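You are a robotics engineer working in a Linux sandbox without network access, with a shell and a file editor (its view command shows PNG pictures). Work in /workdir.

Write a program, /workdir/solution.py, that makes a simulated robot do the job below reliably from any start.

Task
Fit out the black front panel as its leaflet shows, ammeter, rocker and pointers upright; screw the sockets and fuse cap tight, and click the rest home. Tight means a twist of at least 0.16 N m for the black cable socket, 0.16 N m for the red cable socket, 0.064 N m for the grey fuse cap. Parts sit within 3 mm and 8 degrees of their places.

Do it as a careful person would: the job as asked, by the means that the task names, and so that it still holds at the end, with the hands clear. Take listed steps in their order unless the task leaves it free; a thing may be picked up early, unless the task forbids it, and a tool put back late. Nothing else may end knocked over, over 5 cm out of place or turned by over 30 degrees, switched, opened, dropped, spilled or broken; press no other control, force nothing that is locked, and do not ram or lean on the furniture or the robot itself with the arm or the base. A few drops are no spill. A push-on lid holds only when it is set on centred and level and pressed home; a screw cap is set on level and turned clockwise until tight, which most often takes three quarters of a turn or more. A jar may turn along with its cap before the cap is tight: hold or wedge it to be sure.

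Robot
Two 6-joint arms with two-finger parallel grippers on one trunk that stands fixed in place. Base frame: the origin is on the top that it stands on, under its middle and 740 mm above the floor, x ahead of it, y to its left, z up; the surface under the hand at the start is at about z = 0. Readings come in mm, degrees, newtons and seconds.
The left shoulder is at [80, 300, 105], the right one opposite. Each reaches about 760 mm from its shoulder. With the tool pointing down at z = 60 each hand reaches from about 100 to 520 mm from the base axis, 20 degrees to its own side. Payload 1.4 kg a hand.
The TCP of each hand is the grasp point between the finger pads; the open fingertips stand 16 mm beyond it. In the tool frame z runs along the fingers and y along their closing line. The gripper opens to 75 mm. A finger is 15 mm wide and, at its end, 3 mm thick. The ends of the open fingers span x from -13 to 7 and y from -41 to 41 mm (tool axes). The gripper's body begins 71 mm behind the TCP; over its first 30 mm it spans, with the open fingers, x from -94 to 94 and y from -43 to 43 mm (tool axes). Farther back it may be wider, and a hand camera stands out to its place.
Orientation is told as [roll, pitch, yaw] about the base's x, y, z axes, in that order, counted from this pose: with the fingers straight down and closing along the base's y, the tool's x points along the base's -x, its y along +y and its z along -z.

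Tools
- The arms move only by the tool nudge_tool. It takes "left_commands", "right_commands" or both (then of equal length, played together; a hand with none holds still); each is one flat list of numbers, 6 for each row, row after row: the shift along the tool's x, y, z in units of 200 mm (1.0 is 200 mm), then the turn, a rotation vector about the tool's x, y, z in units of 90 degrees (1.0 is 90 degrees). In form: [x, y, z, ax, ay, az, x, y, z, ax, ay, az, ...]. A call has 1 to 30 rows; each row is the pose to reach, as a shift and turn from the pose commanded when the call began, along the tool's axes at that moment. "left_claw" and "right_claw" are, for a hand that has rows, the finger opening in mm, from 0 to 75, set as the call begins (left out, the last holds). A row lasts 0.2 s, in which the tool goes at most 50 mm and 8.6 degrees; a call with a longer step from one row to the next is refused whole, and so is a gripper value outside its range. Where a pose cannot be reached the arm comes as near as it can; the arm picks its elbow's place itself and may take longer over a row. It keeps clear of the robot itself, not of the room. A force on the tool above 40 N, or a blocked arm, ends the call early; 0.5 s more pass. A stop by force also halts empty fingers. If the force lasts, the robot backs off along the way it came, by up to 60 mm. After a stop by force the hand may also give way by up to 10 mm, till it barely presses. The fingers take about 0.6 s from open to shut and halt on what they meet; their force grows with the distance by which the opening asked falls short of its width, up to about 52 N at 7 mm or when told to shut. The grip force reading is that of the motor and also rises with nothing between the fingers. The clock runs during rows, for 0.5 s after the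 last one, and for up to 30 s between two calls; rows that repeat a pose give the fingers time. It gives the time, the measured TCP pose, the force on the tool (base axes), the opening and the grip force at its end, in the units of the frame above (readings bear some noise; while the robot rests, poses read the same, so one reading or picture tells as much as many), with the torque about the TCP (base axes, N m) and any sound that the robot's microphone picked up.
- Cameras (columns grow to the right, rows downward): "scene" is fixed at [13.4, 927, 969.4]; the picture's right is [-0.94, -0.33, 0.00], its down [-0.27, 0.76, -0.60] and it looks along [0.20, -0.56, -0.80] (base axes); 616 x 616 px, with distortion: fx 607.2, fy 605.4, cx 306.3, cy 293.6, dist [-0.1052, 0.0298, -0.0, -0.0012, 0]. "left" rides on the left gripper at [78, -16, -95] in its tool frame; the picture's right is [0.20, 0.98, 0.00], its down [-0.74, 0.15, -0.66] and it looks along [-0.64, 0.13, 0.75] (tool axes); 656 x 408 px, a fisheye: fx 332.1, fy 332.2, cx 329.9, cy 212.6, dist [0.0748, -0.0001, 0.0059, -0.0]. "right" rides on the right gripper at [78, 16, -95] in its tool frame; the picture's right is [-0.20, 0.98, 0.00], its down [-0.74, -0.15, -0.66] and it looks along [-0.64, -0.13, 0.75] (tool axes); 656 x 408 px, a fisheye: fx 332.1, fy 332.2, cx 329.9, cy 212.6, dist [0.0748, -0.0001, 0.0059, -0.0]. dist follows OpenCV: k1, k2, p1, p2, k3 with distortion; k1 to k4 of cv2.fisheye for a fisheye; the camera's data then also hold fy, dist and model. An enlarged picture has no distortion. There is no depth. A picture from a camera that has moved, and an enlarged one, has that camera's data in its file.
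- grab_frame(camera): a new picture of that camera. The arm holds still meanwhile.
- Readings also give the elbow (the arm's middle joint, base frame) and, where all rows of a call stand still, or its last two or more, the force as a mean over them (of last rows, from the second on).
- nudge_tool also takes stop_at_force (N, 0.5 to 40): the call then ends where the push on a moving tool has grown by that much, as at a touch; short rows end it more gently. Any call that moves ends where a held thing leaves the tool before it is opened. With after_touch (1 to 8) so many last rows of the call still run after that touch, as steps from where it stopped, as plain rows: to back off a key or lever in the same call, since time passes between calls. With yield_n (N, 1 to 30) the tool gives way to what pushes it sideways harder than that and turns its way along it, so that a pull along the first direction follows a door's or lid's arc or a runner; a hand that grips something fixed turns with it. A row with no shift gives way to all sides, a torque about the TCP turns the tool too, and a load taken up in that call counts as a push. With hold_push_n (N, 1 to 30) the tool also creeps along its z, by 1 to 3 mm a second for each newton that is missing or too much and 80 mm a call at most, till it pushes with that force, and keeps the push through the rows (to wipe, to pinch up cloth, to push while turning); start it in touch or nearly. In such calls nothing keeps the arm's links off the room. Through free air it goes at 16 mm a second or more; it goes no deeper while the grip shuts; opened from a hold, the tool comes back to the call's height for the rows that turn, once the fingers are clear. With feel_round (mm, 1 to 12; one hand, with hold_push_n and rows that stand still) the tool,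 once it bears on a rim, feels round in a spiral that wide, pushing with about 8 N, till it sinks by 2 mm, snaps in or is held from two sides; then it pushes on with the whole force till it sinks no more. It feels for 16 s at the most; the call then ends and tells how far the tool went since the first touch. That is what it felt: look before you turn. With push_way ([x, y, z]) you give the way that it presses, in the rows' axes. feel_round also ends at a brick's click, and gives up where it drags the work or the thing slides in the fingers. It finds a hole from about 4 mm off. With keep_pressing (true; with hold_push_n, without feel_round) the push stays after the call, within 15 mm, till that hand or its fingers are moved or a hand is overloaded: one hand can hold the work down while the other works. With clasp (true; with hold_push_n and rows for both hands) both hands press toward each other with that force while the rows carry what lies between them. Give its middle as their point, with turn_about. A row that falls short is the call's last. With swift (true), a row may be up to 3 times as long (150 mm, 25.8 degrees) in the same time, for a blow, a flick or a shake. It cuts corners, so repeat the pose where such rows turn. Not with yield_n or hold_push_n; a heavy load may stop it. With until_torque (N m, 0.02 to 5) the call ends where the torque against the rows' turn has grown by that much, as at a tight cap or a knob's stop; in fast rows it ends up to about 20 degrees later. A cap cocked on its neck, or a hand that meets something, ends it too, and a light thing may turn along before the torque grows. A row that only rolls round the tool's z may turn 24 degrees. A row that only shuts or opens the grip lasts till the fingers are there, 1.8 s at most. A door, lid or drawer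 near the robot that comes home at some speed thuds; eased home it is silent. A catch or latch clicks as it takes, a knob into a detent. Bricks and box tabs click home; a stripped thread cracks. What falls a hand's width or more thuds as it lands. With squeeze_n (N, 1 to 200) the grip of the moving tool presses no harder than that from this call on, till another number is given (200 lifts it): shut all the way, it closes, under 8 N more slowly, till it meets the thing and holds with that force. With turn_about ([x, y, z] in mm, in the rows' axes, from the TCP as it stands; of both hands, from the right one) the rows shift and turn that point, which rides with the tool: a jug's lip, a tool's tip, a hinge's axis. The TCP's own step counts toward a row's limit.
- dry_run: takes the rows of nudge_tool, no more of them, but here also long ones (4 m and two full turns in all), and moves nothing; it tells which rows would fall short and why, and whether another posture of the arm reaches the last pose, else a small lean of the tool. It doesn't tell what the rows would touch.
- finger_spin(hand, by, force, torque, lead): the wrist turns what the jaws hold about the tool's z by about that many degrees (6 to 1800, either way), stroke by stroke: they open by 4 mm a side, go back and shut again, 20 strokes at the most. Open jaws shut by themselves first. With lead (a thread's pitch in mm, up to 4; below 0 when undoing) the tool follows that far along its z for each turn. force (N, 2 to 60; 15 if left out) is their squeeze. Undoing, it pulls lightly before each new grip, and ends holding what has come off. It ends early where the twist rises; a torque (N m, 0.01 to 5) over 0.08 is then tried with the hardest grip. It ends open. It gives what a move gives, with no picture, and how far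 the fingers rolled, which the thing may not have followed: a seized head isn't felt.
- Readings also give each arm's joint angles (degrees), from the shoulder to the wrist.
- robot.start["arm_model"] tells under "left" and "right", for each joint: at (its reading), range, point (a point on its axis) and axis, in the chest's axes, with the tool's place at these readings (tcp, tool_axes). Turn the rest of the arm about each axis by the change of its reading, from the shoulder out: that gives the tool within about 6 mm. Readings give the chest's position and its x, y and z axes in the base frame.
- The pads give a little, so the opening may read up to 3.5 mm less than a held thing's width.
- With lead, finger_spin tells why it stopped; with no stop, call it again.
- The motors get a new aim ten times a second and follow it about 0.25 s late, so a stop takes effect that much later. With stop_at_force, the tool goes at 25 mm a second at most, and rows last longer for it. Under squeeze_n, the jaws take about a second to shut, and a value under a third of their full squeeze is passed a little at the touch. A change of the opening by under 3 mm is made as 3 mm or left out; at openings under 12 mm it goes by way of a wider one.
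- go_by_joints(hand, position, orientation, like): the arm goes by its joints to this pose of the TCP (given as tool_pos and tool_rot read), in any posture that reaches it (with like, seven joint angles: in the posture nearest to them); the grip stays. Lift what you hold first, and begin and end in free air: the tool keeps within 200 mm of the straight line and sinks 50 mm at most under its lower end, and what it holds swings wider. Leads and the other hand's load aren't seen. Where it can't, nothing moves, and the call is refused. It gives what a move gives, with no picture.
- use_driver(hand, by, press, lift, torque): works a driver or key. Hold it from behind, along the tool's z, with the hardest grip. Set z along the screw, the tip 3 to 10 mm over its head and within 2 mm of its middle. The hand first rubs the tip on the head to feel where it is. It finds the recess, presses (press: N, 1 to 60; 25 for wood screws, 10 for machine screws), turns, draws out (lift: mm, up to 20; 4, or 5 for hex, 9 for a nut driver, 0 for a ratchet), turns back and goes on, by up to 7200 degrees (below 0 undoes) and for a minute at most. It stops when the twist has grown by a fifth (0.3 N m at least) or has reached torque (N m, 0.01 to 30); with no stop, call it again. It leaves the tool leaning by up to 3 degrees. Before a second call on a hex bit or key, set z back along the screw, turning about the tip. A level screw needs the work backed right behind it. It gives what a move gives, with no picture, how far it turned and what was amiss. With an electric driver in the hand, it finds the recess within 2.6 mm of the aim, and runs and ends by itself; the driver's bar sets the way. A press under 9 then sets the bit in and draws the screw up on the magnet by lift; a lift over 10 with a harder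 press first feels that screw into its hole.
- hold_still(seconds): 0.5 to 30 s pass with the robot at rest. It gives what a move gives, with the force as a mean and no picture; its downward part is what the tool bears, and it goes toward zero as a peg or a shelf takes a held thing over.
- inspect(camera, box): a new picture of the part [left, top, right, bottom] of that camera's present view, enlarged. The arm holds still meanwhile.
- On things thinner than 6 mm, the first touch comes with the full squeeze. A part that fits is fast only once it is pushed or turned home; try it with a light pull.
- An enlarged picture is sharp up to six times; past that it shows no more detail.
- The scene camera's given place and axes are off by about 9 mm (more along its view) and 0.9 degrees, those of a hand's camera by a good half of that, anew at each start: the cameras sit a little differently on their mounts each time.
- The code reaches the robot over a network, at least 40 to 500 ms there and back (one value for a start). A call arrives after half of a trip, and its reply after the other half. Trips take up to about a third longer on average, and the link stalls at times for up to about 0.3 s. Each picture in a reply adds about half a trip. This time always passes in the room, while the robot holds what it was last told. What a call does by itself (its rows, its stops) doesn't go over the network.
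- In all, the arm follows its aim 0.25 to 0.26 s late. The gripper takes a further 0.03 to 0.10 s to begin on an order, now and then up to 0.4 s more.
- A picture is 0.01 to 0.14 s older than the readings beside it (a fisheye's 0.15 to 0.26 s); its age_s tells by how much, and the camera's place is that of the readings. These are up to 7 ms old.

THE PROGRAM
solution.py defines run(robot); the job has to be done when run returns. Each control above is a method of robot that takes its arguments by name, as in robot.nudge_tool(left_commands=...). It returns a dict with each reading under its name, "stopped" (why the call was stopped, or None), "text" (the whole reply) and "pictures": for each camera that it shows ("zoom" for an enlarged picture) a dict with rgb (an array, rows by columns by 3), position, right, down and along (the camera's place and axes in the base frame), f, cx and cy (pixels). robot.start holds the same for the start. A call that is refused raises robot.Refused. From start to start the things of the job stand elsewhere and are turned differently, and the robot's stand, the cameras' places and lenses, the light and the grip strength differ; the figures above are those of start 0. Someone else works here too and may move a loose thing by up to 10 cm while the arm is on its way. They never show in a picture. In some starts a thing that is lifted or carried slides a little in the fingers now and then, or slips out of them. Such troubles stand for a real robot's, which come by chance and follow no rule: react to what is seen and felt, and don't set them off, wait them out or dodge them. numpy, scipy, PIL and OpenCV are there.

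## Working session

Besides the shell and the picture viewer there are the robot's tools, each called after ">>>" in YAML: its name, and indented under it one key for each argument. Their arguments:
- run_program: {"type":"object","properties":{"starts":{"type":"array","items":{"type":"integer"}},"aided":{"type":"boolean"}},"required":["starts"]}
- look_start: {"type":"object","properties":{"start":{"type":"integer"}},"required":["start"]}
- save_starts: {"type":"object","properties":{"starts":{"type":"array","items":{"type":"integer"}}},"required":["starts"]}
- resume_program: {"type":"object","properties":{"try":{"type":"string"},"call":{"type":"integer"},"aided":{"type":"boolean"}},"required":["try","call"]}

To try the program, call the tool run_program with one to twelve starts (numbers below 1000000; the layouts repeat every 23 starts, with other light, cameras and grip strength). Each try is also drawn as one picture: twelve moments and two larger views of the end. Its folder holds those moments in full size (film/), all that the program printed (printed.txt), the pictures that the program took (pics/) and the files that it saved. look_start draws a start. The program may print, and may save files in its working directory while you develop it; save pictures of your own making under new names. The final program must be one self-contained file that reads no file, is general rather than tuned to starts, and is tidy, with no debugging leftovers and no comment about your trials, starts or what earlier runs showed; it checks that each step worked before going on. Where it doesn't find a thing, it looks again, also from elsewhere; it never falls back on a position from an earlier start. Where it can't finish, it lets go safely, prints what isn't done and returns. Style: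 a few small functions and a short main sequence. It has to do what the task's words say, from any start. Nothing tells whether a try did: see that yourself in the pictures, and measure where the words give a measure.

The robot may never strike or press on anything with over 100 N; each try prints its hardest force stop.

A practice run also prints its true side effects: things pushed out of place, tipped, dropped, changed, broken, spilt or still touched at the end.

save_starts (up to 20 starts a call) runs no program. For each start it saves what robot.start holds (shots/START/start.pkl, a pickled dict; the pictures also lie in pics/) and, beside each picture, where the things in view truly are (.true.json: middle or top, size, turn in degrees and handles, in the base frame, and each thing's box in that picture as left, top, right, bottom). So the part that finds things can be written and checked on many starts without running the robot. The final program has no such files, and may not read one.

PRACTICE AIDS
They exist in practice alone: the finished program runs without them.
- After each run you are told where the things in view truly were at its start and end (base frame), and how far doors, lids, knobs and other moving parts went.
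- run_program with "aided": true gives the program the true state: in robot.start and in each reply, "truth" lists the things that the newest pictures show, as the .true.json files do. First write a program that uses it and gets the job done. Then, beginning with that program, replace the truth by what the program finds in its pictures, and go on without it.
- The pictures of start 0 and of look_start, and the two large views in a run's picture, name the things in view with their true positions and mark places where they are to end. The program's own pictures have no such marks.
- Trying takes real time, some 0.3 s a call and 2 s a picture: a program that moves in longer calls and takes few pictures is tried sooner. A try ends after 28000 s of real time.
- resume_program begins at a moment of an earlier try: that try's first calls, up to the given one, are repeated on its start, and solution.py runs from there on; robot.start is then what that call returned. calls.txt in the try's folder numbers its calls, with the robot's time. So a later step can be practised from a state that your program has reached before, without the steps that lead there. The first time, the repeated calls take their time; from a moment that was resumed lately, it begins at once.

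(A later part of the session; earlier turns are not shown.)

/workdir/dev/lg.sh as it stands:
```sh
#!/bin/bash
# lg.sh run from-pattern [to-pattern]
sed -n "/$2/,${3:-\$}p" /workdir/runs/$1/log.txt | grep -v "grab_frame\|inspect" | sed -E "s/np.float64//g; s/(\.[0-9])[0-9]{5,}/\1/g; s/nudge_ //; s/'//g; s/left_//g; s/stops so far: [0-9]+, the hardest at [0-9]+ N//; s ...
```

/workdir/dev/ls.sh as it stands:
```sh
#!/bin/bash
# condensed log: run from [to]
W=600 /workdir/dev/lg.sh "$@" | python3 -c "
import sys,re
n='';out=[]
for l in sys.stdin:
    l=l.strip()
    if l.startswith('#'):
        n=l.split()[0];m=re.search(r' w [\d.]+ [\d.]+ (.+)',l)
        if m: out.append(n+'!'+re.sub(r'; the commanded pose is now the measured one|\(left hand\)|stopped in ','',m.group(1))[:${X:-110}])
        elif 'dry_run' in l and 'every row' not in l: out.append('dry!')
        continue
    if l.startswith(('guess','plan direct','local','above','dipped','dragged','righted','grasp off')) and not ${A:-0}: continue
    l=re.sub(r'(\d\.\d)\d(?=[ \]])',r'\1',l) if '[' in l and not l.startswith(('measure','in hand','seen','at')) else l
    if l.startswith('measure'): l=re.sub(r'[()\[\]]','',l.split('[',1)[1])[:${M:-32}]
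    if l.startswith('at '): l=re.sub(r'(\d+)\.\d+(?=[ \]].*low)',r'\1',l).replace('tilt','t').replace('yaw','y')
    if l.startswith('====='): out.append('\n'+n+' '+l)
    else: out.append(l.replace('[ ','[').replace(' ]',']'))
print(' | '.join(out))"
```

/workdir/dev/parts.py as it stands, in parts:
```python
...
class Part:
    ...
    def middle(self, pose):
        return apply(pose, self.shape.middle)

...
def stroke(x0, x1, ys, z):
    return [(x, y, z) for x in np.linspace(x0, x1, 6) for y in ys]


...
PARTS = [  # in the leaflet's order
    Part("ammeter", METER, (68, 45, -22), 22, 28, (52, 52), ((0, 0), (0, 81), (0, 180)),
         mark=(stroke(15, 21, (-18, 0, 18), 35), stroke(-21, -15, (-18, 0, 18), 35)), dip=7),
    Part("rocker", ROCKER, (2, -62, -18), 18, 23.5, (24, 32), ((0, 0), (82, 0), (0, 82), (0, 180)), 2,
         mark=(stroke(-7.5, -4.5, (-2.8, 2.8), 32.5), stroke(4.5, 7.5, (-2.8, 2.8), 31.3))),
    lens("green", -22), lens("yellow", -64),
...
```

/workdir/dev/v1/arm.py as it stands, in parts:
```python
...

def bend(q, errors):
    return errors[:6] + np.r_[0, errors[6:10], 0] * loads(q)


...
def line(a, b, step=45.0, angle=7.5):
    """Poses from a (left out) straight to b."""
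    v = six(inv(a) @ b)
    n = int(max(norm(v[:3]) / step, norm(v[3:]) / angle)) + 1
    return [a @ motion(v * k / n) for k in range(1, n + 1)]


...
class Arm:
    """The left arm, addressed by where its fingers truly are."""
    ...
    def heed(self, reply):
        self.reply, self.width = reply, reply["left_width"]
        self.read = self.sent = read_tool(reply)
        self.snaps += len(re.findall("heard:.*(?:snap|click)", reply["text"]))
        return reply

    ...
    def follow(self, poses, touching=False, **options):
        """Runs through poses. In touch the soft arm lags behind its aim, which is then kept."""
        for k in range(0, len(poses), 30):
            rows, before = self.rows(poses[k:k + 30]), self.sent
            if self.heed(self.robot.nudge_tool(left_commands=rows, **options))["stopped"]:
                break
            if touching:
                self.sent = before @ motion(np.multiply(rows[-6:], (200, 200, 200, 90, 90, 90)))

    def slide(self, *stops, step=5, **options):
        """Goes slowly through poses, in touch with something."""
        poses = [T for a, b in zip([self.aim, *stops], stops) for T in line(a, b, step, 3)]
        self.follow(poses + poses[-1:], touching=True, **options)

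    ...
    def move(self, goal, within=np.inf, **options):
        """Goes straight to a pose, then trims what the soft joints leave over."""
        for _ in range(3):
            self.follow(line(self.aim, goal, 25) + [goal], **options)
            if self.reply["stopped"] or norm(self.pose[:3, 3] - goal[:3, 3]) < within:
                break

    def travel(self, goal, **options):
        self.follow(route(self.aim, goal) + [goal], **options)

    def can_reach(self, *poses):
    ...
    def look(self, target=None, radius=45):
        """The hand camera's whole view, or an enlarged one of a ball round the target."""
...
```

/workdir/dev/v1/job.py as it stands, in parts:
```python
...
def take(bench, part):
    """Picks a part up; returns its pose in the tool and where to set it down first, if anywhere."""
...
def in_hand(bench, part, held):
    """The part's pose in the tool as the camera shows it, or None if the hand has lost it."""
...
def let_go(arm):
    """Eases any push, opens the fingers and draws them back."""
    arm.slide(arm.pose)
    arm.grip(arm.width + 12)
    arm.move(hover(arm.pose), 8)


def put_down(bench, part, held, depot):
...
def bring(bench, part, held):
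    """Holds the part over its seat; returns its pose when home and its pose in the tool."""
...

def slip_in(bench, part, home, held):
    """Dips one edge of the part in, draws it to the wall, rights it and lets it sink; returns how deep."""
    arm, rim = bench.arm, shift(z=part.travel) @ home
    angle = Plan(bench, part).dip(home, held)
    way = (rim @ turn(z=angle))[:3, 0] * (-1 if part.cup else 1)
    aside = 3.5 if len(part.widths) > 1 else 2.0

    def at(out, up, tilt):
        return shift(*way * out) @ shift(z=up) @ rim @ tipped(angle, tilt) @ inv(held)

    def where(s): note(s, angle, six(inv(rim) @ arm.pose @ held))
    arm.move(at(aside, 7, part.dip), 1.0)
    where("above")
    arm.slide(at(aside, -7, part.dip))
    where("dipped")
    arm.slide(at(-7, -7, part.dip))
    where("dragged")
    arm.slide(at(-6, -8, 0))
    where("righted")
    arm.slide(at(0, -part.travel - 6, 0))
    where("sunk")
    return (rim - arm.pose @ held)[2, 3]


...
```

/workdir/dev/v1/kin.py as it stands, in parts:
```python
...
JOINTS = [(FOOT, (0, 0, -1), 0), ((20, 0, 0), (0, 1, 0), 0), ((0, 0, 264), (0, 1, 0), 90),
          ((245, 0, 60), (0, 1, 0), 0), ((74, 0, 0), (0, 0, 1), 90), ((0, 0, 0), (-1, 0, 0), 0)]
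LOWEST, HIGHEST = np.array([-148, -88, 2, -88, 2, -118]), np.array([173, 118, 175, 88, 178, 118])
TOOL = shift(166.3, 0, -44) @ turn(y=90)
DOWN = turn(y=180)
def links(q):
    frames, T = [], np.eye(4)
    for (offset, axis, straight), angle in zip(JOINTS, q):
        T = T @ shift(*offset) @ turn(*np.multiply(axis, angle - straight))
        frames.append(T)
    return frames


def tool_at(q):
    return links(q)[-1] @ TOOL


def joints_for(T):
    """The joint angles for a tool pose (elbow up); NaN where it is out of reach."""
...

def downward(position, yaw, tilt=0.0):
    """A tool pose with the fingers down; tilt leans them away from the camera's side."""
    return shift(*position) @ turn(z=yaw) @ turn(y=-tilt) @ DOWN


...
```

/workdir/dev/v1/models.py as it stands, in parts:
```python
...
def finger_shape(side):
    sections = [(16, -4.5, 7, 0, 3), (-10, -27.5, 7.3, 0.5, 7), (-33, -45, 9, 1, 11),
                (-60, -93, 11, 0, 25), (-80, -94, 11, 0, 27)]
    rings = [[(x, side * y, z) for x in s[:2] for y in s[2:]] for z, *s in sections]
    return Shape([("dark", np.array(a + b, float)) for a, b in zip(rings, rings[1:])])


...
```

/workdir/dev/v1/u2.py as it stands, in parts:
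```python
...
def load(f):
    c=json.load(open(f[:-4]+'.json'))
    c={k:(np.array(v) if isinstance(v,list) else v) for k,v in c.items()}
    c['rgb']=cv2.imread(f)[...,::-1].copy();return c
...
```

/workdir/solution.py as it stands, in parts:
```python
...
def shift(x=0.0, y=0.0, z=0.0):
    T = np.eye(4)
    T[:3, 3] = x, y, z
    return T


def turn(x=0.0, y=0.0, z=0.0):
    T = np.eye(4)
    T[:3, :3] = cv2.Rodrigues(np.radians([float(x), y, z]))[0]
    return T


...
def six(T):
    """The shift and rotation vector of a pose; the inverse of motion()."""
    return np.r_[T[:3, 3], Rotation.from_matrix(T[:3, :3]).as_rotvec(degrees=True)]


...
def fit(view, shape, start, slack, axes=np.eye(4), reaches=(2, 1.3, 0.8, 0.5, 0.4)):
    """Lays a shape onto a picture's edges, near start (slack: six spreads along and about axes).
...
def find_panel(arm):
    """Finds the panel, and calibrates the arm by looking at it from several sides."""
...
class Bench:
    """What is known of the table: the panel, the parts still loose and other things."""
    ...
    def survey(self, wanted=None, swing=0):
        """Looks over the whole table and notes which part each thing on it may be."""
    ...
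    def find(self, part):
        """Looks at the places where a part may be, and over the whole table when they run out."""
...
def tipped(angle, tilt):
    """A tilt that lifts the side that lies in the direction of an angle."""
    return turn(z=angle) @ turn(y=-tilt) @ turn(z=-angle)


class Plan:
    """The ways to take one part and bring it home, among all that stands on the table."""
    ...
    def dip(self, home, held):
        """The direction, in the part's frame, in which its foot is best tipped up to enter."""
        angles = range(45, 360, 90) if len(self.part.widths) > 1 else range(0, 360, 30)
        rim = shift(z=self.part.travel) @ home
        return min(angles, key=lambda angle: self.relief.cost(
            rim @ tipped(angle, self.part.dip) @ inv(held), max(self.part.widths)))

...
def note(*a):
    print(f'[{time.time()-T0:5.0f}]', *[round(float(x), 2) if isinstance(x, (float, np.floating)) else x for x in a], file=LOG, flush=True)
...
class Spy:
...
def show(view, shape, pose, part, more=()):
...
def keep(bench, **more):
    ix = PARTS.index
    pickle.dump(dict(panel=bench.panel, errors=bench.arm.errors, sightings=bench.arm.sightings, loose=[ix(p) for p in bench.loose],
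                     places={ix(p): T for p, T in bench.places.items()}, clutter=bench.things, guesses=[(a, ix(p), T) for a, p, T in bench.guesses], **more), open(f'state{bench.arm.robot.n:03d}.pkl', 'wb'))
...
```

```bash
cd /workdir; cat tmp/p1.py; ls runs/019_start6/state* runs/019_start5/state* runs/019_start15/state* | sed 's/.*runs.//; s/.pkl//' | tr '\n' ' '; echo; for r in 6 5 15; do dev/ls.sh 019_start$r '===== ammeter' '/===== green/' | cut -c1-2500; done
```

```text
exec(open('/workdir/dev/u2.py').read())
note=lambda *a:None
class FA:
    errors=USUAL_ERRORS
    def can_reach(s,T):
        d=T[:3,3]-FOOT;rel=abs(wrap(heading(-T[:,0])-heading(d)));tilt=np.degrees(np.arcsin(-T[2,0]));r=norm(d[:2])
        tab={0:[180,180,150,110,100,110,110,120],-10:[150,150,130,100,100,100,110,120],-20:[130,130,120,100,90,100,110,120],-30:[110,110,110,110,90,90,100,110],-40:[90,90,100,100,100,90,90,110]}
        if -80<wrap(heading(-T[:,0])-heading(d))<-25: r+=20
        return r>=tab[int(np.clip(round(tilt/10),-4,0)*10)][min(int(round(rel/15)),7)]-5
PAN={0:(323,450),1:(278,500),3:(372,372),5:(374,352),8:(373,300),9:(333,465),10:(373,348),11:(383,465),15:(312,298),19:(370,395),20:(363,374),6:(359,406)}
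for k,c in PAN.items():
    b=Bench(FA(),upright(*c,0,50));t0=time.time();out=[]
    for p in [p for p in PARTS if NAMES[p.name] in LAY[k]]:
        t=LAY[k][NAMES[p.name]];tilt=(0,0) if t['tilt']<20 else ((0,95) if 'lens' in p.name else (82,0))
        b.places[p]=p.resting(*t['centre'][:2],t['yaw']+(0 if 'lens' in p.name else 90),tilt)
    for p in [p for p in PARTS if NAMES[p.name] in LAY[k]]:
        steps=''
        for i in range(4):
            r=Plan(b,p).choose(b.places[p])
            if r[0] is None: steps+='X';break
            T=r[0].tool;steps+=f'{np.degrees(np.arcsin(-T[2,0])):.0f}({r[0].cost:.0f})'
            if r[1] is None: break
            b.places[p]=r[1];steps+='>'
        out.append(p.name[:3]+':'+steps);b.loose.remove(p);del b.places[p]
    print(k,round(time.time()-t0),' '.join(out))
print(len(FINGER_SKIN),len(BODY_SKIN))
019_start15/state031 019_start15/state043 019_start15/state072 019_start15/state085 019_start15/state138 019_start15/state154 019_start15/state164 019_start15/state199 019_start15/state206 019_start15/state217 019_start15/state288 019_start15/state323 019_start15/state368 019_start15/state403 019_start15/state409 019_start15/state420 019_start15/state435 019_start15/state449 019_start15/state453 019_start15/state467 019_start15/state474 019_start15/state484 019_start15/state501 019_start15/state507 019_start5/state031 019_start5/state044 019_start5/state049 019_start5/state060 019_start5/state119 019_start5/state126 019_start5/state136 019_start5/state163 019_start5/state194 019_start5/state222 019_start5/state234 019_start5/state260 019_start5/state266 019_start5/state271 019_start5/state285 019_start5/state292 019_start5/state297 019_start5/state311 019_start5/state318 019_start5/state328 019_start5/state340 019_start5/state347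 019_start5/state352 019_start5/state366 019_start5/state373 019_start5/state383 019_start5/state397 019_start5/state403 019_start6/state031 019_start6/state044 019_start6/state061 019_start6/state073 019_start6/state122 019_start6/state139 019_start6/state152 019_start6/state169 019_start6/state194 019_start6/state206 019_start6/state238 019_start6/state266 019_start6/state276 019_start6/state289 019_start6/state296 019_start6/state301 019_start6/state319 019_start6/state325 019_start6/state330 019_start6/state386 019_start6/state400 019_start6/state415 019_start6/state419 019_start6/state439 019_start6/state446 019_start6/state457 019_start6/state484 019_start6/state490 

 ===== ammeter | ammeter 0.47 fuse cap 0.11 yello | at [395 591 18] low 1.04 t 1.0 y 33.29 0.64 | ammeter 0.52 fuse 0.11 fuse cap  | at [396 588 19] low 1.67 t 1.0 y 33.19 0.73 | in hand [0.1 4.23 -0.23 6.05 0.28 -0.29] 0.49 | in hand [0. 0.01 -0.02 0.04 -0.01 0.04] 0.49 | sunk 45 [2.6 4.0 0.9 2.4 -1.9 -0.0] | in hand [-0.03 0.15 0.08 0.17 0.07 -0.03] 0.48 | sunk 45 [-0.2 0.5 -18.1 0.6 -0.4 0.3] | seen [-0.58 1.23 2.67 -0.17 0.25 1.09] 0.67 | touch [0.2 0.0 -1.7 0.4 -0.3 -0.0] | #71!heard: snap / row 13 : the force on the tool changed by as much as was asked; the commanded pose now lies on t | pressed [2.2 0.5 -0.7 4.5 -2.4 -0.2] | seen [-0.67 0.33 1.24 0.36 0.49 0.68] 0.66 | 
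#72 ===== rocker | rocker 0.35 fuse cap 0.17 fuse 0 | at [450 139 11] low 0.32 t 0.12 y 9.06 0.32 | plan 35.5 4.3 38 1 (array([136.8 485.3 9.4]) (0.1)) | rocker 0.33 fuse cap 0.15 black  | at [449 138 12] low 0.2 t 0.15 y 7.35 0.42 | plan 35.0 3.9 61 1 (array([136.8 485.3 9.4]) (0.1)) | in hand [0.4 -0.1 -0.11 2.26 -0.16 -0.58] 0.63 | down off [0.0 1.7 0.4 -0.1 0.0 -0.0] | rocker 0.47 fuse cap 0.17 fuse 0 | at [123 489 11] low -0.46 t 0.16 y -105.57 0.35 | plan 19.2 5.3 80 1 (array([146.5 566.3  0.]) (1.0)) | rocker 0.49 fuse cap 0.15 fuse 0 | at [121 488 11] low -0.25 t 0.13 y -106.27 0.48 | plan 19.4 5.5 80 1 (array([146.5 566.3  0.]) (1.0)) | in hand [0.08 1.33 -0.96 0.5 0.88 1.82] 0.6 | down off [2.9 -3.0 2.3 -0.8 -0.7 0.0] | rocker 0.51 red knob 0.26 fuse c | at [148 570 16] low 0.29 t 1.0 y -79.73 0.57 | rocker 0.54 red knob 0.3 fuse ca | at [149 569 16] low 0.22 t 1.0 y -79.59 0.55 | in hand [-0.54 1.16 0.05 -0.05 0.3 0.4] 0.45 | in hand [0.15 0.15 -0.36 1.41 -0.24 -0.19] 0.44 | sunk 45 [1.6 1.1 -3.7 0.5 -2.6 0.5] | in hand [0.25 0.06 -0.09 0.01 -0.45 -0.31] 0.46 | sunk 45 [2.4 1.0 -4.0 0.5 -2.4 0.0] | seen [0.44 -0.12 1.38 0.02 1.1 0.04] 0.08 | touch [-0.2 0.3 -12.2 0.0 -1.3 0.1] | #149!/ row 8 : the force on the tool passed its limit at 42 N (the readings are from after the stop) | pressed [0.6 -0.4 -14.1 0.1 -3.7 0.0] | seen [-0.24 1.77 0.78 0.18 0.4 1.75] 0.17 | 
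#151 ===== green lens

 ===== ammeter | ammeter 0.58 fuse 0.12 fuse cap  | at [430 515 18] low 1.21 t 1.0 y -28.82 0.73 | ammeter 0.61 fuse cap 0.14 fuse  | at [431 515 19] low 1.83 t 1.0 y -29.03 0.69 | in hand [0.74 0.07 2.38 0.07 -0.85 0.19] 0.64 | in hand [-0.08 -0.03 0.16 -0.05 -0.08 -0.01] 0.67 | sunk 45 [0.0 1.1 -19.2 1.1 -0.6 0.2] | seen [-0.06 0.35 2.17 0.04 -0.12 0.57] 0.66 | touch [-0.5 0.4 -2.0 -0.0 -0.5 -0.0] | #58!heard: snap / row 12 : the force on the tool changed by as much as was asked; the commanded pose now lies on t | pressed [2.4 -0.7 -1.8 -0.1 -4.3 0.1] | seen [0.07 1.81 1.51 -0.09 -0.16 0.61] 0.67 | 
#59 ===== rocker | rocker 0.5 fuse cap 0.15 fuse 0. | at [431 13 12] low 0.32 t 0.14 y -27.07 0.42 | plan 35.4 4.2 55 1 (array([162.0 569.5 9.4]) (0.1)) | rocker 0.6 fuse cap 0.13 black s | at [429 14 11] low -0.17 t 0.14 y -28.86 0.53 | plan 37.0 5.2 47 1 (array([146.2 118.8 9.4]) (0.1)) | rocker 0.42 fuse cap 0.18 yellow | at [430 6 13] low 1.59 t 0.13 y -29.57 0.59 | plan 34.9 3.8 55 1 (array([162.0 569.5 9.4]) (0.1)) | rocker 0.52 fuse cap 0.12 red kn | at [429 14 11] low -0.06 t 0.14 y -28.8 0.54 | plan 37.0 5.2 48 1 (array([146.2 118.8 9.4]) (0.1)) | rocker 0.42 fuse cap 0.18 yellow | at [428 10 12] low 0.54 t 0.12 y -29.35 0.63 | in hand [0.02 0.94 2.54 -3.9 1.24 1.18] 0.58 | down off [-0.4 -0.4 0.5 -0.1 -0.1 0.1] | rocker 0.53 fuse cap 0.21 fuse 0 | at [158 125 11] low -0.5 t 0.15 y 118.23 0.53 | plan 19.8 5.5 80 1 (array([146.5 566.3  0.]) (0.9)) | rocker 0.51 fuse 0.18 fuse cap 0 | at [158 127 11] low -0.37 t 0.16 y 118.68 0.62 | plan 19.7 5.4 80 1 (array([146.5 566.3  0.]) (0.9)) | in hand [-0.19 1.18 0.78 1.32 0.18 -1.11] 0.65 | down off [-2.9 -3.0 1.0 -0.7 0.4 -0.2] | rocker 0.54 red knob 0.21 fuse c | at [147 573 15] low -0.67 t 1.0 y 41.95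 0.48 | rocker 0.57 red knob 0.25 fuse c | at [145 573 15] low -0.39 t 1.0 y 41.99 0.5 | in hand [-0.14 0.74 0.41 -0.75 -0.24 0.91] 0.53 | in hand [0.13 -0.15 -0.05 -0.7 -0.31 0.54] 0.55 | sunk 315 [0.4 2.0 -19.5 -0.1 -0.5 0.1] | seen [-0.11 1.23 -0.66 -0.58 -0.3 -0.87] 0.46 | touch [-0.7 -0.4 -2.5 0.0 -0.4 0.2] | #134!heard: snap / row 10 : the force on the tool changed by as much as was asked; the commanded pose now lies on t | pressed [5.1 -0.1 -2.1 -0.0 -2.7 0.3] | seen [0.48 1.12 0.98 -0.2 -0.43 0.46] 0.52 | 
#135 ===== green lens

 ===== ammeter | ammeter 0.46 yellow lens 0.1 fus | at [320 410 18] low 0.7 t 1.0 y 17.47 0.77 | ammeter 0.58 fuse 0.12 fuse cap  | at [320 409 18] low 0.82 t 1.0 y 17.15 0.7 | in hand [0.5 0.38 1.15 0.09 -0.3 0.08] 0.65 | in hand [-0.01 0.12 0.06 0.07 0.03 0.04] 0.6 | sunk 315 [3.0 -1.5 -0.4 -0.9 -2.4 0.0] | in hand [-0.07 -0.07 0.01 -0.12 0.1 -0.03] 0.6 | sunk 315 [1.9 -1.0 -0.3 -0.4 -2.5 0.1] | in hand [-0.03 -0.13 0.02 -0.21 0.07 -0.04] 0.63 | sunk 315 [2.3 -1.6 -0.2 -0.4 -2.8 -0.2] | in hand [0. -0.11 -0. -0.18 0. -0.02] 0.64 | seen [0.15 2.11 7.47 1.61 -1.03 -0.98] 0.28 | touch [-0.8 0.0 -13.0 0. -2.1 -0.1] | #82!/ row 8 : the force on the tool passed its limit at 41 N (the readings are from after the stop) | pressed [3.9 2.7 -14.9 -0.7 -3.4 -0.0] | seen [0.16 1.19 -2.43 -0.81 0.35 0.02] 0.15 | 
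#84 ===== rocker | rocker 0.45 fuse cap 0.17 yellow | at [293 -107 11] low -0.42 t 0.15 y 102.41 0.3 | plan 39.2 8.2 78 1 (array([162.0 569.5 9.4]) (0.1)) | rocker 0.55 fuse cap 0.12 red kn | at [289 -104 11] low -0.16 t 0.14 y 100.45 0.52 | plan 36.0 4.9 80 1 (array([162.0 569.5 9.4]) (0.1)) | in hand [-0.32 0.69 -0.55 0.33 -0.36 -0.59] 0.49 | down off [0.2 0.1 0.1 -0.2 0.1 -0.0] | rocker 0.48 fuse cap 0.15 fuse 0 | at [146 567 11] low -0.37 t 0.15 y -77.23 0.42 | plan 19.5 5.8 80 1 (array([121.8  490.2 0.]) (1.0)) | rocker 0.33 fuse cap 0.16 red kn | at [149 567 12] low 1.05 t 0.14 y -76.89 0.46 | plan 19.5 5.9 80 1 (array([121.8  490.2 0.]) (1.0)) | in hand [-0.65 0.92 0.51 -1.89 -0.09 -0.7] 0.74 | down off [0.9 -1.7 0.2 -1.1 0.1 0.2] | rocker 0.52 red knob 0.25 fuse c | at [124 492 16] low -0.02 t 1.0 y -77.94 0.53 | rocker 0.55 red knob 0.25 fuse c | at [123 491 16] low 0.41 t 1.0 y -78.02 0.63 | in hand [-0.47 1.01 0.33 0.45 0.01 -0.06] 0.55 | in hand [-0.04 0.25 -0.97 -0.25 -0.02 0.07] 0.54 | sunk 225 [-0.2 -1.5 -3.9 -2. -0.8 0.0] | in hand [0.09 0.07 -0.32 -0.16 -0.16 -0.15] 0.54 | sunk 225 [-1.4 -2.5 -4.3 -2.2 -0.3 0.0] | seen [-0.46 0.1 7.86 3.7 0.72 0.32] 0.2 | touch [-2.9 -3.6 0.4 0.8 -1.3 -0.1] | #162!/ row 8 : the force on the tool changed by as much as was asked; the commanded pose now lies on the rows line  | pressed [-4.1 -10.3 12.6 2.2 -3.6 0.1] | seen [-0.05 -0.02 -3.69 -1.17 0.1 -0.58] 0.1 | 
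#163 ===== green lens
```

```bash
cd /workdir/dev; python3 - <<'E'
import re
s=open('models.py').read()
s=s.replace("(-60, -93, 11, 0, 25), (-80, -94, 11, 0, 27)]","(-56, -94, 11, 0, 25), (-80, -94, 11, 0, 27)]")
open('models.py','w').write(s)

s=open('kin.py').read()
s=s.replace('''def downward(''','''def pushing(T, point, force):
    """The aim that makes the soft arm, held at pose T, push on a point with a force."""
    q = joints_for(T)
    torques = [frame[:3, :3] @ axis @ np.cross(point - frame[:3, 3], force) / 1000
               for frame, (_, axis, _) in zip(links(q), JOINTS)]
    return tool_at(q + np.degrees(torques / STIFFNESS))


def downward(''')
s=s.replace('''TOOL = shift''','''STIFFNESS = np.array([80, 80, 80, 10, 10, 10])  # N m per radian
TOOL = shift''')
open('kin.py','w').write(s)

s=open('arm.py').read()
s=s.replace('''def bend(q''','''class Mishap(Exception):
    """A step did not go as it should."""


def bend(q''')
s=s.replace('''            if self.heed(self.robot.nudge_tool(left_commands=rows, **options))["stopped"]:
                break
''','''            stop = self.heed(self.robot.nudge_tool(left_commands=rows, **options))["stopped"]
            if stop and "as was asked" in stop:
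                return
            if stop:
                raise Mishap(stop)
''')
s=s.replace('''            self.follow(line(self.aim, goal, 25) + [goal], **options)
            if self.reply["stopped"] or norm(self.pose[:3, 3] - goal[:3, 3]) < within:
                break
''','''            self.follow(line(self.aim, goal, 25) + [goal], **options)
            gap = norm(self.pose[:3, 3] - goal[:3, 3])
            if gap < within:
                return
            if gap > 10:
                raise Mishap("the hand is held up")
''')
open('arm.py','w').write(s)
E
cat > e10.py <<'E'
def slip_in(bench, part, home, held, offset=(0, 0)):
    """Dips one edge of the part in, draws it to the wall, rights it and lets it sink; returns how deep."""
    arm, rim = bench.arm, shift(*offset, part.travel) @ home
    angle, square = Plan(bench, part).dip(home, held), len(part.widths) > 1
    way = (rim @ turn(z=angle))[:3, 0] * (-1 if part.cup else 1)
    aside, pull = (5.0, 4.0) if square else (2.0, 1.8)

    def at(out=0, up=0, tilt=0, twist=0, down=0, drag=0):
        pose = shift(*way * out) @ shift(z=up) @ rim @ turn(z=twist) @ tipped(angle, tilt)
        return pushing(pose @ inv(held), pose[:3, 3], (0, 0, -down) - drag * way)

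    def where(s): note(s, angle, six(inv(rim) @ arm.pose @ held))
    arm.move(at(aside, 10, part.dip), 1.5)
    where("above")
    arm.slide(at(aside, 5, part.dip), at(aside, 0, part.dip, down=2.5))
    where("dipped")
    arm.slide(at(0, 0, part.dip, down=2.5, drag=pull))
    where("dragged")
    arm.slide(at(0, -2, down=3, drag=pull))
    where("righted")
    arm.slide(*(at(0, -3, -1, twist, 3.5, pull * 0.7) for twist in (2.5, -2.5, 0)))
    where("wiggled")
    arm.slide(*(at(0, -part.travel, 0, twist, 2) for twist in (1.5, -1.5, 0)))
    where("sunk")
    return (rim - arm.pose @ held)[2, 3]


def shove(arm, point, force):
    T = arm.pose
    arm.slide(*(pushing(T, point, (0, 0, -f)) for f in np.linspace(3, force, 6)))
    note('shoved', force, six(inv(T) @ arm.pose))
    arm.slide(*(pushing(T, point, (0, 0, -f)) for f in np.linspace(force, 0, 4)), step=20)
    note('eased', six(inv(T) @ arm.pose))


def job(bench, parts):
    arm = bench.arm
    for part in parts:
        note('=====', part.name); keep(bench)
        for _ in range(5):
            try:
                if not bench.find(part): held = None; break
                held, depot = take(bench, part)
                if held is None: continue
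                if depot is not None: put_down(bench, part, held, depot); held = None; continue
                home, held = bring(bench, part, held)
                if held is not None: break
            except Mishap as e:
                note('MISHAP', e); held = None
                arm.move(shift(z=30) @ arm.pose, left_claw=50)
        if held is None: continue
        keep(bench, home=home, held=held); snaps = arm.snaps
        for k in range(4):
            slip_in(bench, part, home, held)
            arm.slide(arm.pose)
            if k < 3:
                arm.slide(shift(z=part.travel + 14) @ home @ inv(held)); arm.move(shift(z=part.travel + 14) @ home @ inv(held)); held = in_hand(bench, part, held)
        keep(bench, home=home, held=held)
        for f in (12, 18, 24, 30):
            if arm.snaps == snaps: shove(arm, (arm.pose @ held)[:3, 3], f)
        let_go(arm)
        view = arm.look(part.middle(home), 50)
        pose, sup = fit(view, part.shape, home, (1, 1, 5, 2, 2, 3), reaches=(4, 3, 2, 1, .5, .4)); note('seen', six(inv(home) @ pose), sup); show(view, part.shape, pose, part)
        bench.places.pop(part, None); bench.loose.remove(part)


def run(robot):
    robot = Spy(robot); arm = Arm(robot)
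    panel = find_panel(arm); note('PANEL', six(panel), arm.errors)
    bench = Bench(arm, panel); bench.survey(); keep(bench)
    job(bench, [PARTS[0], PARTS[6], PARTS[1]])
E
sed -i 's/def slip_in(bench, part, home, held):/def slip_in_old(bench, part, home, held):/' job.py
python3 - <<'E'
s=open('/workdir/dev/parts.py').read()
s=s.replace("stroke(4.5, 7.5, (-2.8, 2.8), 31.3))),","stroke(4.5, 7.5, (-2.8, 2.8), 31.3)), dip=11),")
open('/workdir/dev/parts.py','w').write(s)
E
./build.sh geo kin vis models parts match arm panel bench plan job tail e10; python3 -c "
import ast;ast.parse(open('/workdir/solution.py').read())"; grep -h "stopped" -o -r ../runs/019_start*/log.txt | wc -l; python3 - <<'E'
import pickle,collections
c=collections.Counter()
for r in (5,6,15):
    for n,name,k,rep in pickle.load(open(f'/workdir/runs/019_start{r}/calls.pkl','rb')):
        if rep.get('stopped'): c[name,rep['stopped'][:150]]+=1
for k,v in c.items(): print(v,k)
E
```

```text
23
2 ('nudge_tool', "stopped in row 12 (left hand): the force on the tool changed by as much as was asked; the commanded pose now lies on the row's line, as far along as t")
3 ('nudge_tool', "stopped in row 10 (left hand): the force on the tool changed by as much as was asked; the commanded pose now lies on the row's line, as far along as t")
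4 ('nudge_tool', "stopped in row 11 (left hand): the force on the tool changed by as much as was asked; the commanded pose now lies on the row's line, as far along as t")
4 ('nudge_tool', "stopped in row 8 (left hand): the force on the tool changed by as much as was asked; the commanded pose now lies on the row's line, as far along as th")
1 ('nudge_tool', "stopped in row 13 (left hand): the force on the tool changed by as much as was asked; the commanded pose now lies on the row's line, as far along as t")
1 ('nudge_tool', 'stopped in row 8 (left hand): the force on the tool passed its limit at 42 N (the readings are from after the stop); the commanded pose is now the mea')
1 ('finger_spin', 'the jaws are shut, and hold nothing')
1 ('nudge_tool', "stopped in row 9 (left hand): the force on the tool changed by as much as was asked; the commanded pose now lies on the row's line, as far along as th")
1 ('nudge_tool', 'stopped in row 8 (left hand): the force on the tool passed its limit at 41 N (the readings are from after the stop); the commanded pose is now the mea')
1 ('nudge_tool', 'stopped in row 2 (left hand): the force on the tool passed its limit at 40 N (the readings are from after the stop); the commanded pose is now the mea')
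1 ('nudge_tool', 'stopped in row 5 (left hand): the held thing left the tool; the commanded pose is now the measured one')
1 ('nudge_tool', 'stopped in row 3 (left hand): the held thing left the tool; the commanded pose is now the measured one')
1 ('nudge_tool', "stopped in row 6 (left hand): the force on the tool changed by as much as was asked; the commanded pose now lies on the row's line, as far along as th")
1 ('finger_spin', 'the twist at the wrist rose to the torque asked for')
```

>>> run_program:
  starts: [0,1,2,3,4,7,8,15]
  aided: true

```text
start 0: the program ran to its end; ended at 449 s after 236 calls; force stops 0; side effects: none; picture: runs/021_start0/film.png
truly, at the start (base frame, mm): panel fuse middle [250.0, 160.0, 19.0], turned 104.0 degrees; ammeter middle [388.0, 633.0, 18.0], turned -103.0 degrees; mains rocker middle [363.0, 223.0, 17.0], turned -92.0 degrees; green lamp lens middle [132.0, 339.0, 8.0], turned 52.0 degrees; yellow lamp lens middle [454.0, 132.0, 8.0], turned 40.0 degrees; black cable socket middle [409.0, 738.0, 17.0], turned -79.0 degrees; red cable socket middle [100.0, 463.0, 17.0], turned 90.0 degrees; grey fuse cap middle [166.0, 605.0, 10.0], turned -132.0 degrees; red pointer knob middle [278.0, 700.0, 11.0], turned -130.0 degrees; blue pointer knob middle [426.0, 283.0, 11.0], turned -34.0 degrees; red scrap tray middle [300.0, -340.0, 15.0], turned -90.0 degrees; red guard knob middle [220.0, -235.0, 9.0], turned 180.0 degrees; panel leaflet middle [568.0, 458.0, 133.0], turned -93.0 degrees; drive leaflet middle [579.0, -125.0, 133.0], turned -90.0 degrees; worn drive roller middle [410.0, 45.0, 6.0], turned -90.0 degrees; yellow roller knob middle [340.0, 45.0, 9.0], turned 180.0 degrees
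truly, at the end (base frame, mm): panel fuse middle [250.0, 450.0, 53.0], turned 106.0 degrees; ammeter middle [393.0, 495.0, 46.0], turned -90.0 degrees; mains rocker middle [327.0, 388.0, 50.0], turned -89.0 degrees; green lamp lens middle [132.0, 339.0, 8.0], turned 52.0 degrees; yellow lamp lens middle [454.0, 132.0, 8.0], turned 40.0 degrees; black cable socket middle [409.0, 738.0, 17.0], turned -79.0 degrees; red cable socket middle [100.0, 463.0, 17.0], turned 90.0 degrees; grey fuse cap middle [166.0, 605.0, 10.0], turned -132.0 degrees; red pointer knob middle [278.0, 700.0, 11.0], turned -130.0 degrees; blue pointer knob middle [426.0, 283.0, 11.0], turned -34.0 degrees; red scrap tray middle [300.0, -340.0, 15.0], turned -90.0 degrees; red guard knob middle [220.0, -235.0, 9.0], turned 180.0 degrees; panel leaflet middle [568.0, 458.0, 133.0], turned -93.0 degrees; drive leaflet middle [579.0, -125.0, 133.0], turned -90.0 degrees; clear roller guard middle [215.0, -115.0, 6.0], turned -90.0 degrees; worn drive roller middle [410.0, 45.0, 6.0], turned -90.0 degrees

start 1: the program ran to its end; ended at 557 s after 279 calls; force stops 0; side effects: none; picture: runs/021_start1/film.png
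truly, at the start (base frame, mm): panel fuse middle [132.0, 107.0, 19.0], turned -100.0 degrees; ammeter middle [375.0, 546.0, 18.0], turned 172.0 degrees; mains rocker middle [397.0, 155.0, 12.0], turned 123.0 degrees; green lamp lens middle [128.0, 370.0, 8.0], turned 124.0 degrees; yellow lamp lens middle [240.0, 89.0, 8.0], turned -149.0 degrees; black cable socket middle [129.0, 505.0, 17.0], turned 13.0 degrees; grey fuse cap middle [102.0, 656.0, 10.0], turned 63.0 degrees; red pointer knob middle [346.0, 629.0, 11.0], turned -118.0 degrees; drive leaflet middle [529.0, -175.0, 133.0], turned -90.0 degrees; red scrap tray middle [250.0, -390.0, 15.0], turned -90.0 degrees; panel leaflet middle [525.0, 500.0, 133.0], turned -90.0 degrees; red guard knob middle [170.0, -285.0, 9.0], turned 180.0 degrees; clear roller guard middle [165.0, -165.0, 6.0], turned -90.0 degrees; worn drive roller middle [360.0, -5.0, 6.0], turned -90.0 degrees; yellow roller knob middle [290.0, -5.0, 9.0], turned 180.0 degrees; new drive roller middle [200.0, -5.0, 6.0], turned -65.0 degrees
truly, at the end (base frame, mm): panel fuse middle [201.0, 400.0, 53.0], turned -87.0 degrees; ammeter middle [343.0, 445.0, 46.0], turned -90.0 degrees; mains rocker middle [226.0, 163.0, 12.0], turned 38.0 degrees; green lamp lens middle [128.0, 370.0, 8.0], turned 124.0 degrees; yellow lamp lens middle [240.0, 89.0, 8.0], turned -149.0 degrees; black cable socket middle [129.0, 505.0, 17.0], turned 13.0 degrees; red cable socket middle [145.0, 225.0, 17.0], turned -141.0 degrees; grey fuse cap middle [102.0, 656.0, 10.0], turned 63.0 degrees; red pointer knob middle [346.0, 629.0, 11.0], turned -118.0 degrees; blue pointer knob middle [156.0, 150.0, 11.0], turned -80.0 degrees; new drive roller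 middle [200.0, -5.0, 6.0], turned -65.0 degrees; drive leaflet middle [529.0, -175.0, 133.0], turned -90.0 degrees; yellow roller knob middle [290.0, -5.0, 9.0], turned 180.0 degrees; red scrap tray middle [250.0, -390.0, 15.0], turned -90.0 degrees; worn drive roller middle [360.0, -5.0, 6.0], turned -90.0 degrees; red guard knob middle [170.0, -285.0, 9.0], turned 180.0 degrees

start 2: the program ran to its end; ended at 537 s after 265 calls; force stops 0; side effects: none; picture: runs/021_start2/film.png
truly, at the start (base frame, mm): panel fuse middle [161.0, 247.0, 19.0], turned -8.0 degrees; ammeter middle [459.0, 660.0, 18.0], turned -153.0 degrees; mains rocker middle [337.0, 152.0, 12.0], turned 53.0 degrees; green lamp lens middle [235.0, 505.0, 8.0], turned 95.0 degrees; yellow lamp lens middle [557.0, 190.0, 8.0], turned -82.0 degrees; black cable socket middle [306.0, 660.0, 17.0], turned 7.0 degrees; red cable socket middle [426.0, 265.0, 17.0], turned 126.0 degrees; grey fuse cap middle [181.0, 567.0, 10.0], turned -44.0 degrees; red pointer knob middle [356.0, 542.0, 11.0], turned 81.0 degrees; blue pointer knob middle [177.0, 397.0, 11.0], turned -151.0 degrees; red scrap tray middle [350.0, -390.0, 15.0], turned -90.0 degrees; red guard knob middle [270.0, -285.0, 9.0], turned 180.0 degrees; clear roller guard middle [265.0, -165.0, 6.0], turned -90.0 degrees; drive leaflet middle [629.0, -175.0, 133.0], turned -90.0 degrees; yellow roller knob middle [390.0, -5.0, 9.0], turned 180.0 degrees; worn drive roller middle [460.0, -5.0, 6.0], turned -90.0 degrees
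truly, at the end (base frame, mm): panel fuse middle [300.0, 400.0, 53.0], turned -136.0 degrees; ammeter middle [194.0, 107.0, 25.0], turned 14.0 degrees; mains rocker middle [377.0, 338.0, 50.0], turned -91.0 degrees; green lamp lens middle [235.0, 505.0, 8.0], turned 95.0 degrees; yellow lamp lens middle [557.0, 190.0, 8.0], turned -82.0 degrees; black cable socket middle [306.0, 660.0, 17.0], turned 7.0 degrees; red cable socket middle [426.0, 265.0, 17.0], turned 126.0 degrees; red pointer knob middle [356.0, 542.0, 11.0], turned 81.0 degrees; blue pointer knob middle [177.0, 397.0, 11.0], turned -151.0 degrees; red scrap tray middle [350.0, -390.0, 15.0], turned -90.0 degrees; red guard knob middle [270.0, -285.0, 9.0], turned 180.0 degrees; clear roller guard middle [265.0, -165.0, 6.0], turned -90.0 degrees; drive leaflet middle [629.0, -175.0, 133.0], turned -90.0 degrees; panel leaflet middle [621.0, 454.0, 133.0], turned -89.0 degrees; yellow roller knob middle [390.0, -5.0, 9.0], turned 180.0 degrees; worn drive roller middle [460.0, -5.0, 6.0], turned -90.0 degrees

start 3: the program ran to its end; ended at 466 s after 244 calls; force stops 0; side effects: none; picture: runs/021_start3/film.png
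truly, at the start (base frame, mm): panel fuse middle [580.0, 112.0, 19.0], turned 34.0 degrees; ammeter middle [462.0, 580.0, 18.0], turned -86.0 degrees; mains rocker middle [421.0, 135.0, 12.0], turned -70.0 degrees; green lamp lens middle [279.0, 269.0, 8.0], turned -17.0 degrees; yellow lamp lens middle [480.0, 248.0, 8.0], turned 104.0 degrees; black cable socket middle [213.0, 524.0, 17.0], turned 174.0 degrees; red cable socket middle [241.0, 183.0, 17.0], turned -133.0 degrees; grey fuse cap middle [231.0, 300.0, 10.0], turned 86.0 degrees; red pointer knob middle [394.0, 612.0, 11.0], turned 16.0 degrees; blue pointer knob middle [344.0, 175.0, 11.0], turned -94.0 degrees; red scrap tray middle [350.0, -390.0, 15.0], turned -90.0 degrees; red guard knob middle [270.0, -285.0, 9.0], turned 180.0 degrees; clear roller guard middle [265.0, -165.0, 6.0], turned -90.0 degrees; panel leaflet middle [618.0, 372.0, 133.0], turned -92.0 degrees; drive leaflet middle [629.0, -175.0, 133.0], turned -90.0 degrees; yellow roller knob middle [390.0, -5.0, 9.0], turned 180.0 degrees
truly, at the end (base frame, mm): panel fuse middle [580.0, 112.0, 19.0], turned 34.0 degrees; ammeter middle [443.0, 445.0, 47.0], turned -90.0 degrees; mains rocker middle [377.0, 338.0, 50.0], turned -90.0 degrees; green lamp lens middle [279.0, 269.0, 8.0], turned -17.0 degrees; yellow lamp lens middle [480.0, 248.0, 8.0], turned 104.0 degrees; black cable socket middle [213.0, 524.0, 17.0], turned 174.0 degrees; red cable socket middle [241.0, 183.0, 17.0], turned -133.0 degrees; grey fuse cap middle [231.0, 300.0, 10.0], turned 86.0 degrees; red pointer knob middle [394.0, 612.0, 11.0], turned 16.0 degrees; blue pointer knob middle [344.0, 175.0, 11.0], turned -94.0 degrees; red scrap tray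 middle [350.0, -390.0, 15.0], turned -90.0 degrees; red guard knob middle [270.0, -285.0, 9.0], turned 180.0 degrees; clear roller guard middle [265.0, -165.0, 6.0], turned -90.0 degrees; panel leaflet middle [618.0, 372.0, 133.0], turned -92.0 degrees; drive leaflet middle [629.0, -175.0, 133.0], turned -90.0 degrees; yellow roller knob middle [390.0, -5.0, 9.0], turned 180.0 degrees

start 4: the program ran to its end; ended at 403 s after 235 calls; force stops 0; side effects: none; picture: runs/021_start4/film.png
truly, at the start (base frame, mm): panel fuse middle [508.0, 76.0, 19.0], turned 142.0 degrees; ammeter middle [391.0, 502.0, 18.0], turned -99.0 degrees; mains rocker middle [425.0, 218.0, 17.0], turned 105.0 degrees; green lamp lens middle [572.0, 80.0, 8.0], turned 132.0 degrees; yellow lamp lens middle [425.0, 81.0, 8.0], turned 38.0 degrees; black cable socket middle [445.0, 615.0, 17.0], turned 146.0 degrees; red cable socket middle [252.0, 122.0, 17.0], turned 89.0 degrees; grey fuse cap middle [198.0, 365.0, 10.0], turned -109.0 degrees; red pointer knob middle [231.0, 499.0, 11.0], turned -20.0 degrees; blue pointer knob middle [237.0, 200.0, 11.0], turned 25.0 degrees; red guard knob middle [270.0, -335.0, 9.0], turned 180.0 degrees; red scrap tray middle [350.0, -440.0, 15.0], turned -90.0 degrees; clear roller guard middle [265.0, -215.0, 6.0], turned -90.0 degrees; drive leaflet middle [629.0, -225.0, 133.0], turned -90.0 degrees; yellow roller knob middle [390.0, -55.0, 9.0], turned 180.0 degrees; worn drive roller middle [460.0, -55.0, 6.0], turned -90.0 degrees
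truly, at the end (base frame, mm): panel fuse middle [300.0, 350.0, 53.0], turned -139.0 degrees; ammeter middle [443.0, 395.0, 46.0], turned -89.0 degrees; mains rocker middle [377.0, 288.0, 50.0], turned -91.0 degrees; green lamp lens middle [572.0, 80.0, 8.0], turned 132.0 degrees; yellow lamp lens middle [425.0, 81.0, 8.0], turned 38.0 degrees; black cable socket middle [445.0, 615.0, 17.0], turned 146.0 degrees; red cable socket middle [252.0, 122.0, 17.0], turned 89.0 degrees; grey fuse cap middle [198.0, 365.0, 10.0], turned -109.0 degrees; red pointer knob middle [231.0, 499.0, 11.0], turned -20.0 degrees; blue pointer knob middle [237.0, 200.0, 11.0], turned 25.0 degrees; red guard knob middle [270.0, -335.0, 9.0], turned 180.0 degrees; red scrap tray middle [350.0, -440.0, 15.0], turned -90.0 degrees; clear roller guard middle [265.0, -215.0, 6.0], turned -90.0 degrees; drive leaflet middle [629.0, -225.0, 133.0], turned -90.0 degrees; panel leaflet middle [616.0, 369.0, 133.0], turned -93.0 degrees; yellow roller knob middle [390.0, -55.0, 9.0], turned 180.0 degrees

start 7: the program ran to its end; ended at 542 s after 245 calls; force stops 0; side effects: none; picture: runs/021_start7/film.png
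truly, at the start (base frame, mm): panel fuse middle [226.0, 513.0, 19.0], turned 150.0 degrees; ammeter middle [433.0, 569.0, 18.0], turned -131.0 degrees; mains rocker middle [463.0, 222.0, 12.0], turned 102.0 degrees; green lamp lens middle [183.0, 288.0, 8.0], turned -118.0 degrees; yellow lamp lens middle [291.0, 137.0, 8.0], turned -170.0 degrees; black cable socket middle [270.0, 563.0, 17.0], turned -55.0 degrees; red cable socket middle [246.0, 263.0, 17.0], turned 176.0 degrees; grey fuse cap middle [351.0, 529.0, 10.0], turned -12.0 degrees; red pointer knob middle [315.0, 636.0, 11.0], turned -130.0 degrees; blue pointer knob middle [349.0, 164.0, 11.0], turned -49.0 degrees; red scrap tray middle [350.0, -390.0, 15.0], turned -90.0 degrees; red guard knob middle [270.0, -285.0, 9.0], turned 180.0 degrees; clear roller guard middle [265.0, -165.0, 6.0], turned -90.0 degrees; drive leaflet middle [629.0, -175.0, 133.0], turned -90.0 degrees; yellow roller knob middle [390.0, -5.0, 9.0], turned 180.0 degrees; worn drive roller middle [460.0, -5.0, 6.0], turned -90.0 degrees
truly, at the end (base frame, mm): panel fuse middle [300.0, 399.0, 53.0], turned -166.0 degrees; ammeter middle [443.0, 445.0, 47.0], turned -90.0 degrees; mains rocker middle [187.0, 170.0, 12.0], turned 30.0 degrees; green lamp lens middle [183.0, 288.0, 8.0], turned -118.0 degrees; yellow lamp lens middle [291.0, 137.0, 8.0], turned -170.0 degrees; black cable socket middle [270.0, 563.0, 17.0], turned -55.0 degrees; red cable socket middle [246.0, 263.0, 17.0], turned 176.0 degrees; grey fuse cap middle [351.0, 529.0, 10.0], turned -12.0 degrees; red pointer knob middle [315.0, 636.0, 11.0], turned -130.0 degrees; blue pointer knob middle [349.0, 164.0, 11.0], turned -49.0 degrees;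 red scrap tray middle [350.0, -390.0, 15.0], turned -90.0 degrees; red guard knob middle [270.0, -285.0, 9.0], turned 180.0 degrees; new drive roller middle [300.0, -5.0, 6.0], turned -65.0 degrees; clear roller guard middle [265.0, -165.0, 6.0], turned -90.0 degrees; drive leaflet middle [629.0, -175.0, 133.0], turned -90.0 degrees; yellow roller knob middle [390.0, -5.0, 9.0], turned 180.0 degrees

start 8: the program ran to its end; ended at 534 s after 267 calls; force stops 0; side effects: none; picture: runs/021_start8/film.png
truly, at the start (base frame, mm): panel fuse middle [458.0, 63.0, 19.0], turned 156.0 degrees; ammeter middle [315.0, 441.0, 18.0], turned -176.0 degrees; mains rocker middle [380.0, -15.0, 12.0], turned -166.0 degrees; green lamp lens middle [178.0, 100.0, 8.0], turned 131.0 degrees; yellow lamp lens middle [367.0, 167.0, 8.0], turned 161.0 degrees; black cable socket middle [217.0, 256.0, 17.0], turned 36.0 degrees; red cable socket middle [595.0, 26.0, 17.0], turned -66.0 degrees; grey fuse cap middle [213.0, 394.0, 10.0], turned -83.0 degrees; red pointer knob middle [213.0, 481.0, 11.0], turned 169.0 degrees; blue pointer knob middle [503.0, 13.0, 11.0], turned -162.0 degrees; clear roller guard middle [265.0, -265.0, 6.0], turned -90.0 degrees; red guard knob middle [270.0, -385.0, 9.0], turned 180.0 degrees; yellow roller knob middle [390.0, -105.0, 9.0], turned 180.0 degrees; drive leaflet middle [629.0, -275.0, 133.0], turned -90.0 degrees; red scrap tray middle [350.0, -490.0, 15.0], turned -90.0 degrees; worn drive roller middle [460.0, -105.0, 6.0], turned -90.0 degrees
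truly, at the end (base frame, mm): panel fuse middle [295.0, 302.0, 77.0], turned -132.0 degrees; ammeter middle [443.0, 345.0, 46.0], turned -89.0 degrees; mains rocker middle [377.0, 238.0, 50.0], turned -91.0 degrees; green lamp lens middle [178.0, 100.0, 8.0], turned 131.0 degrees; yellow lamp lens middle [367.0, 167.0, 8.0], turned 161.0 degrees; black cable socket middle [217.0, 256.0, 17.0], turned 36.0 degrees; red cable socket middle [595.0, 26.0, 17.0], turned -66.0 degrees; grey fuse cap middle [213.0, 394.0, 10.0], turned -83.0 degrees; red pointer knob middle [213.0, 481.0, 11.0], turned 169.0 degrees; blue pointer knob middle [503.0, 13.0, 11.0], turned -162.0 degrees; clear roller guard middle [265.0, -265.0, 6.0], turned -90.0 degrees; red guard knob middle [270.0, -385.0, 9.0], turned 180.0 degrees; yellow roller knob middle [390.0, -105.0, 9.0], turned 180.0 degrees; drive leaflet middle [629.0, -275.0, 133.0], turned -90.0 degrees; red scrap tray middle [350.0, -490.0, 15.0], turned -90.0 degrees; worn drive roller middle [460.0, -105.0, 6.0], turned -90.0 degrees

start 15: the program ran to its end; ended at 768 s after 377 calls; force stops 0; side effects: fp rocker on the floor; picture: runs/021_start15/film.png
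truly, at the start (base frame, mm): panel fuse middle [410.0, 123.0, 19.0], turned 26.0 degrees; ammeter middle [335.0, 408.0, 18.0], turned -72.0 degrees; mains rocker middle [310.0, -105.0, 12.0], turned -169.0 degrees; green lamp lens middle [381.0, 10.0, 8.0], turned -136.0 degrees; yellow lamp lens middle [194.0, 78.0, 8.0], turned -17.0 degrees; black cable socket middle [269.0, 493.0, 17.0], turned 139.0 degrees; red cable socket middle [447.0, 14.0, 17.0], turned -54.0 degrees; grey fuse cap middle [216.0, 548.0, 10.0], turned -100.0 degrees; red pointer knob middle [224.0, 430.0, 11.0], turned 14.0 degrees; blue pointer knob middle [271.0, -39.0, 11.0], turned -102.0 degrees; panel leaflet middle [558.0, 298.0, 133.0], turned -89.0 degrees; drive leaflet middle [579.0, -325.0, 133.0], turned -90.0 degrees; worn drive roller middle [410.0, -155.0, 6.0], turned -90.0 degrees; yellow roller knob middle [340.0, -155.0, 9.0], turned 180.0 degrees; clear roller guard middle [215.0, -315.0, 6.0], turned -90.0 degrees; new drive roller middle [250.0, -155.0, 6.0], turned -65.0 degrees
truly, at the end (base frame, mm): panel fuse middle [250.0, 251.0, 53.0], turned 132.0 degrees; ammeter middle [393.0, 295.0, 46.0], turned -92.0 degrees; green lamp lens middle [381.0, 10.0, 8.0], turned -136.0 degrees; yellow lamp lens middle [194.0, 78.0, 8.0], turned -17.0 degrees; black cable socket middle [269.0, 493.0, 17.0], turned 139.0 degrees; red cable socket middle [447.0, 14.0, 17.0], turned -54.0 degrees; grey fuse cap middle [216.0, 548.0, 10.0], turned -100.0 degrees; red pointer knob middle [224.0, 430.0, 11.0], turned 14.0 degrees; blue pointer knob middle [271.0, -39.0, 11.0], turned -102.0 degrees; drive leaflet middle [579.0, -325.0, 133.0], turned -90.0 degrees;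 worn drive roller middle [410.0, -155.0, 6.0], turned -90.0 degrees; yellow roller knob middle [340.0, -155.0, 9.0], turned 180.0 degrees; clear roller guard middle [215.0, -315.0, 6.0], turned -90.0 degrees; new drive roller middle [250.0, -155.0, 6.0], turned -65.0 degrees; red guard knob middle [220.0, -435.0, 9.0], turned 180.0 degrees; red scrap tray middle [300.0, -540.0, 15.0], turned -90.0 degrees
```

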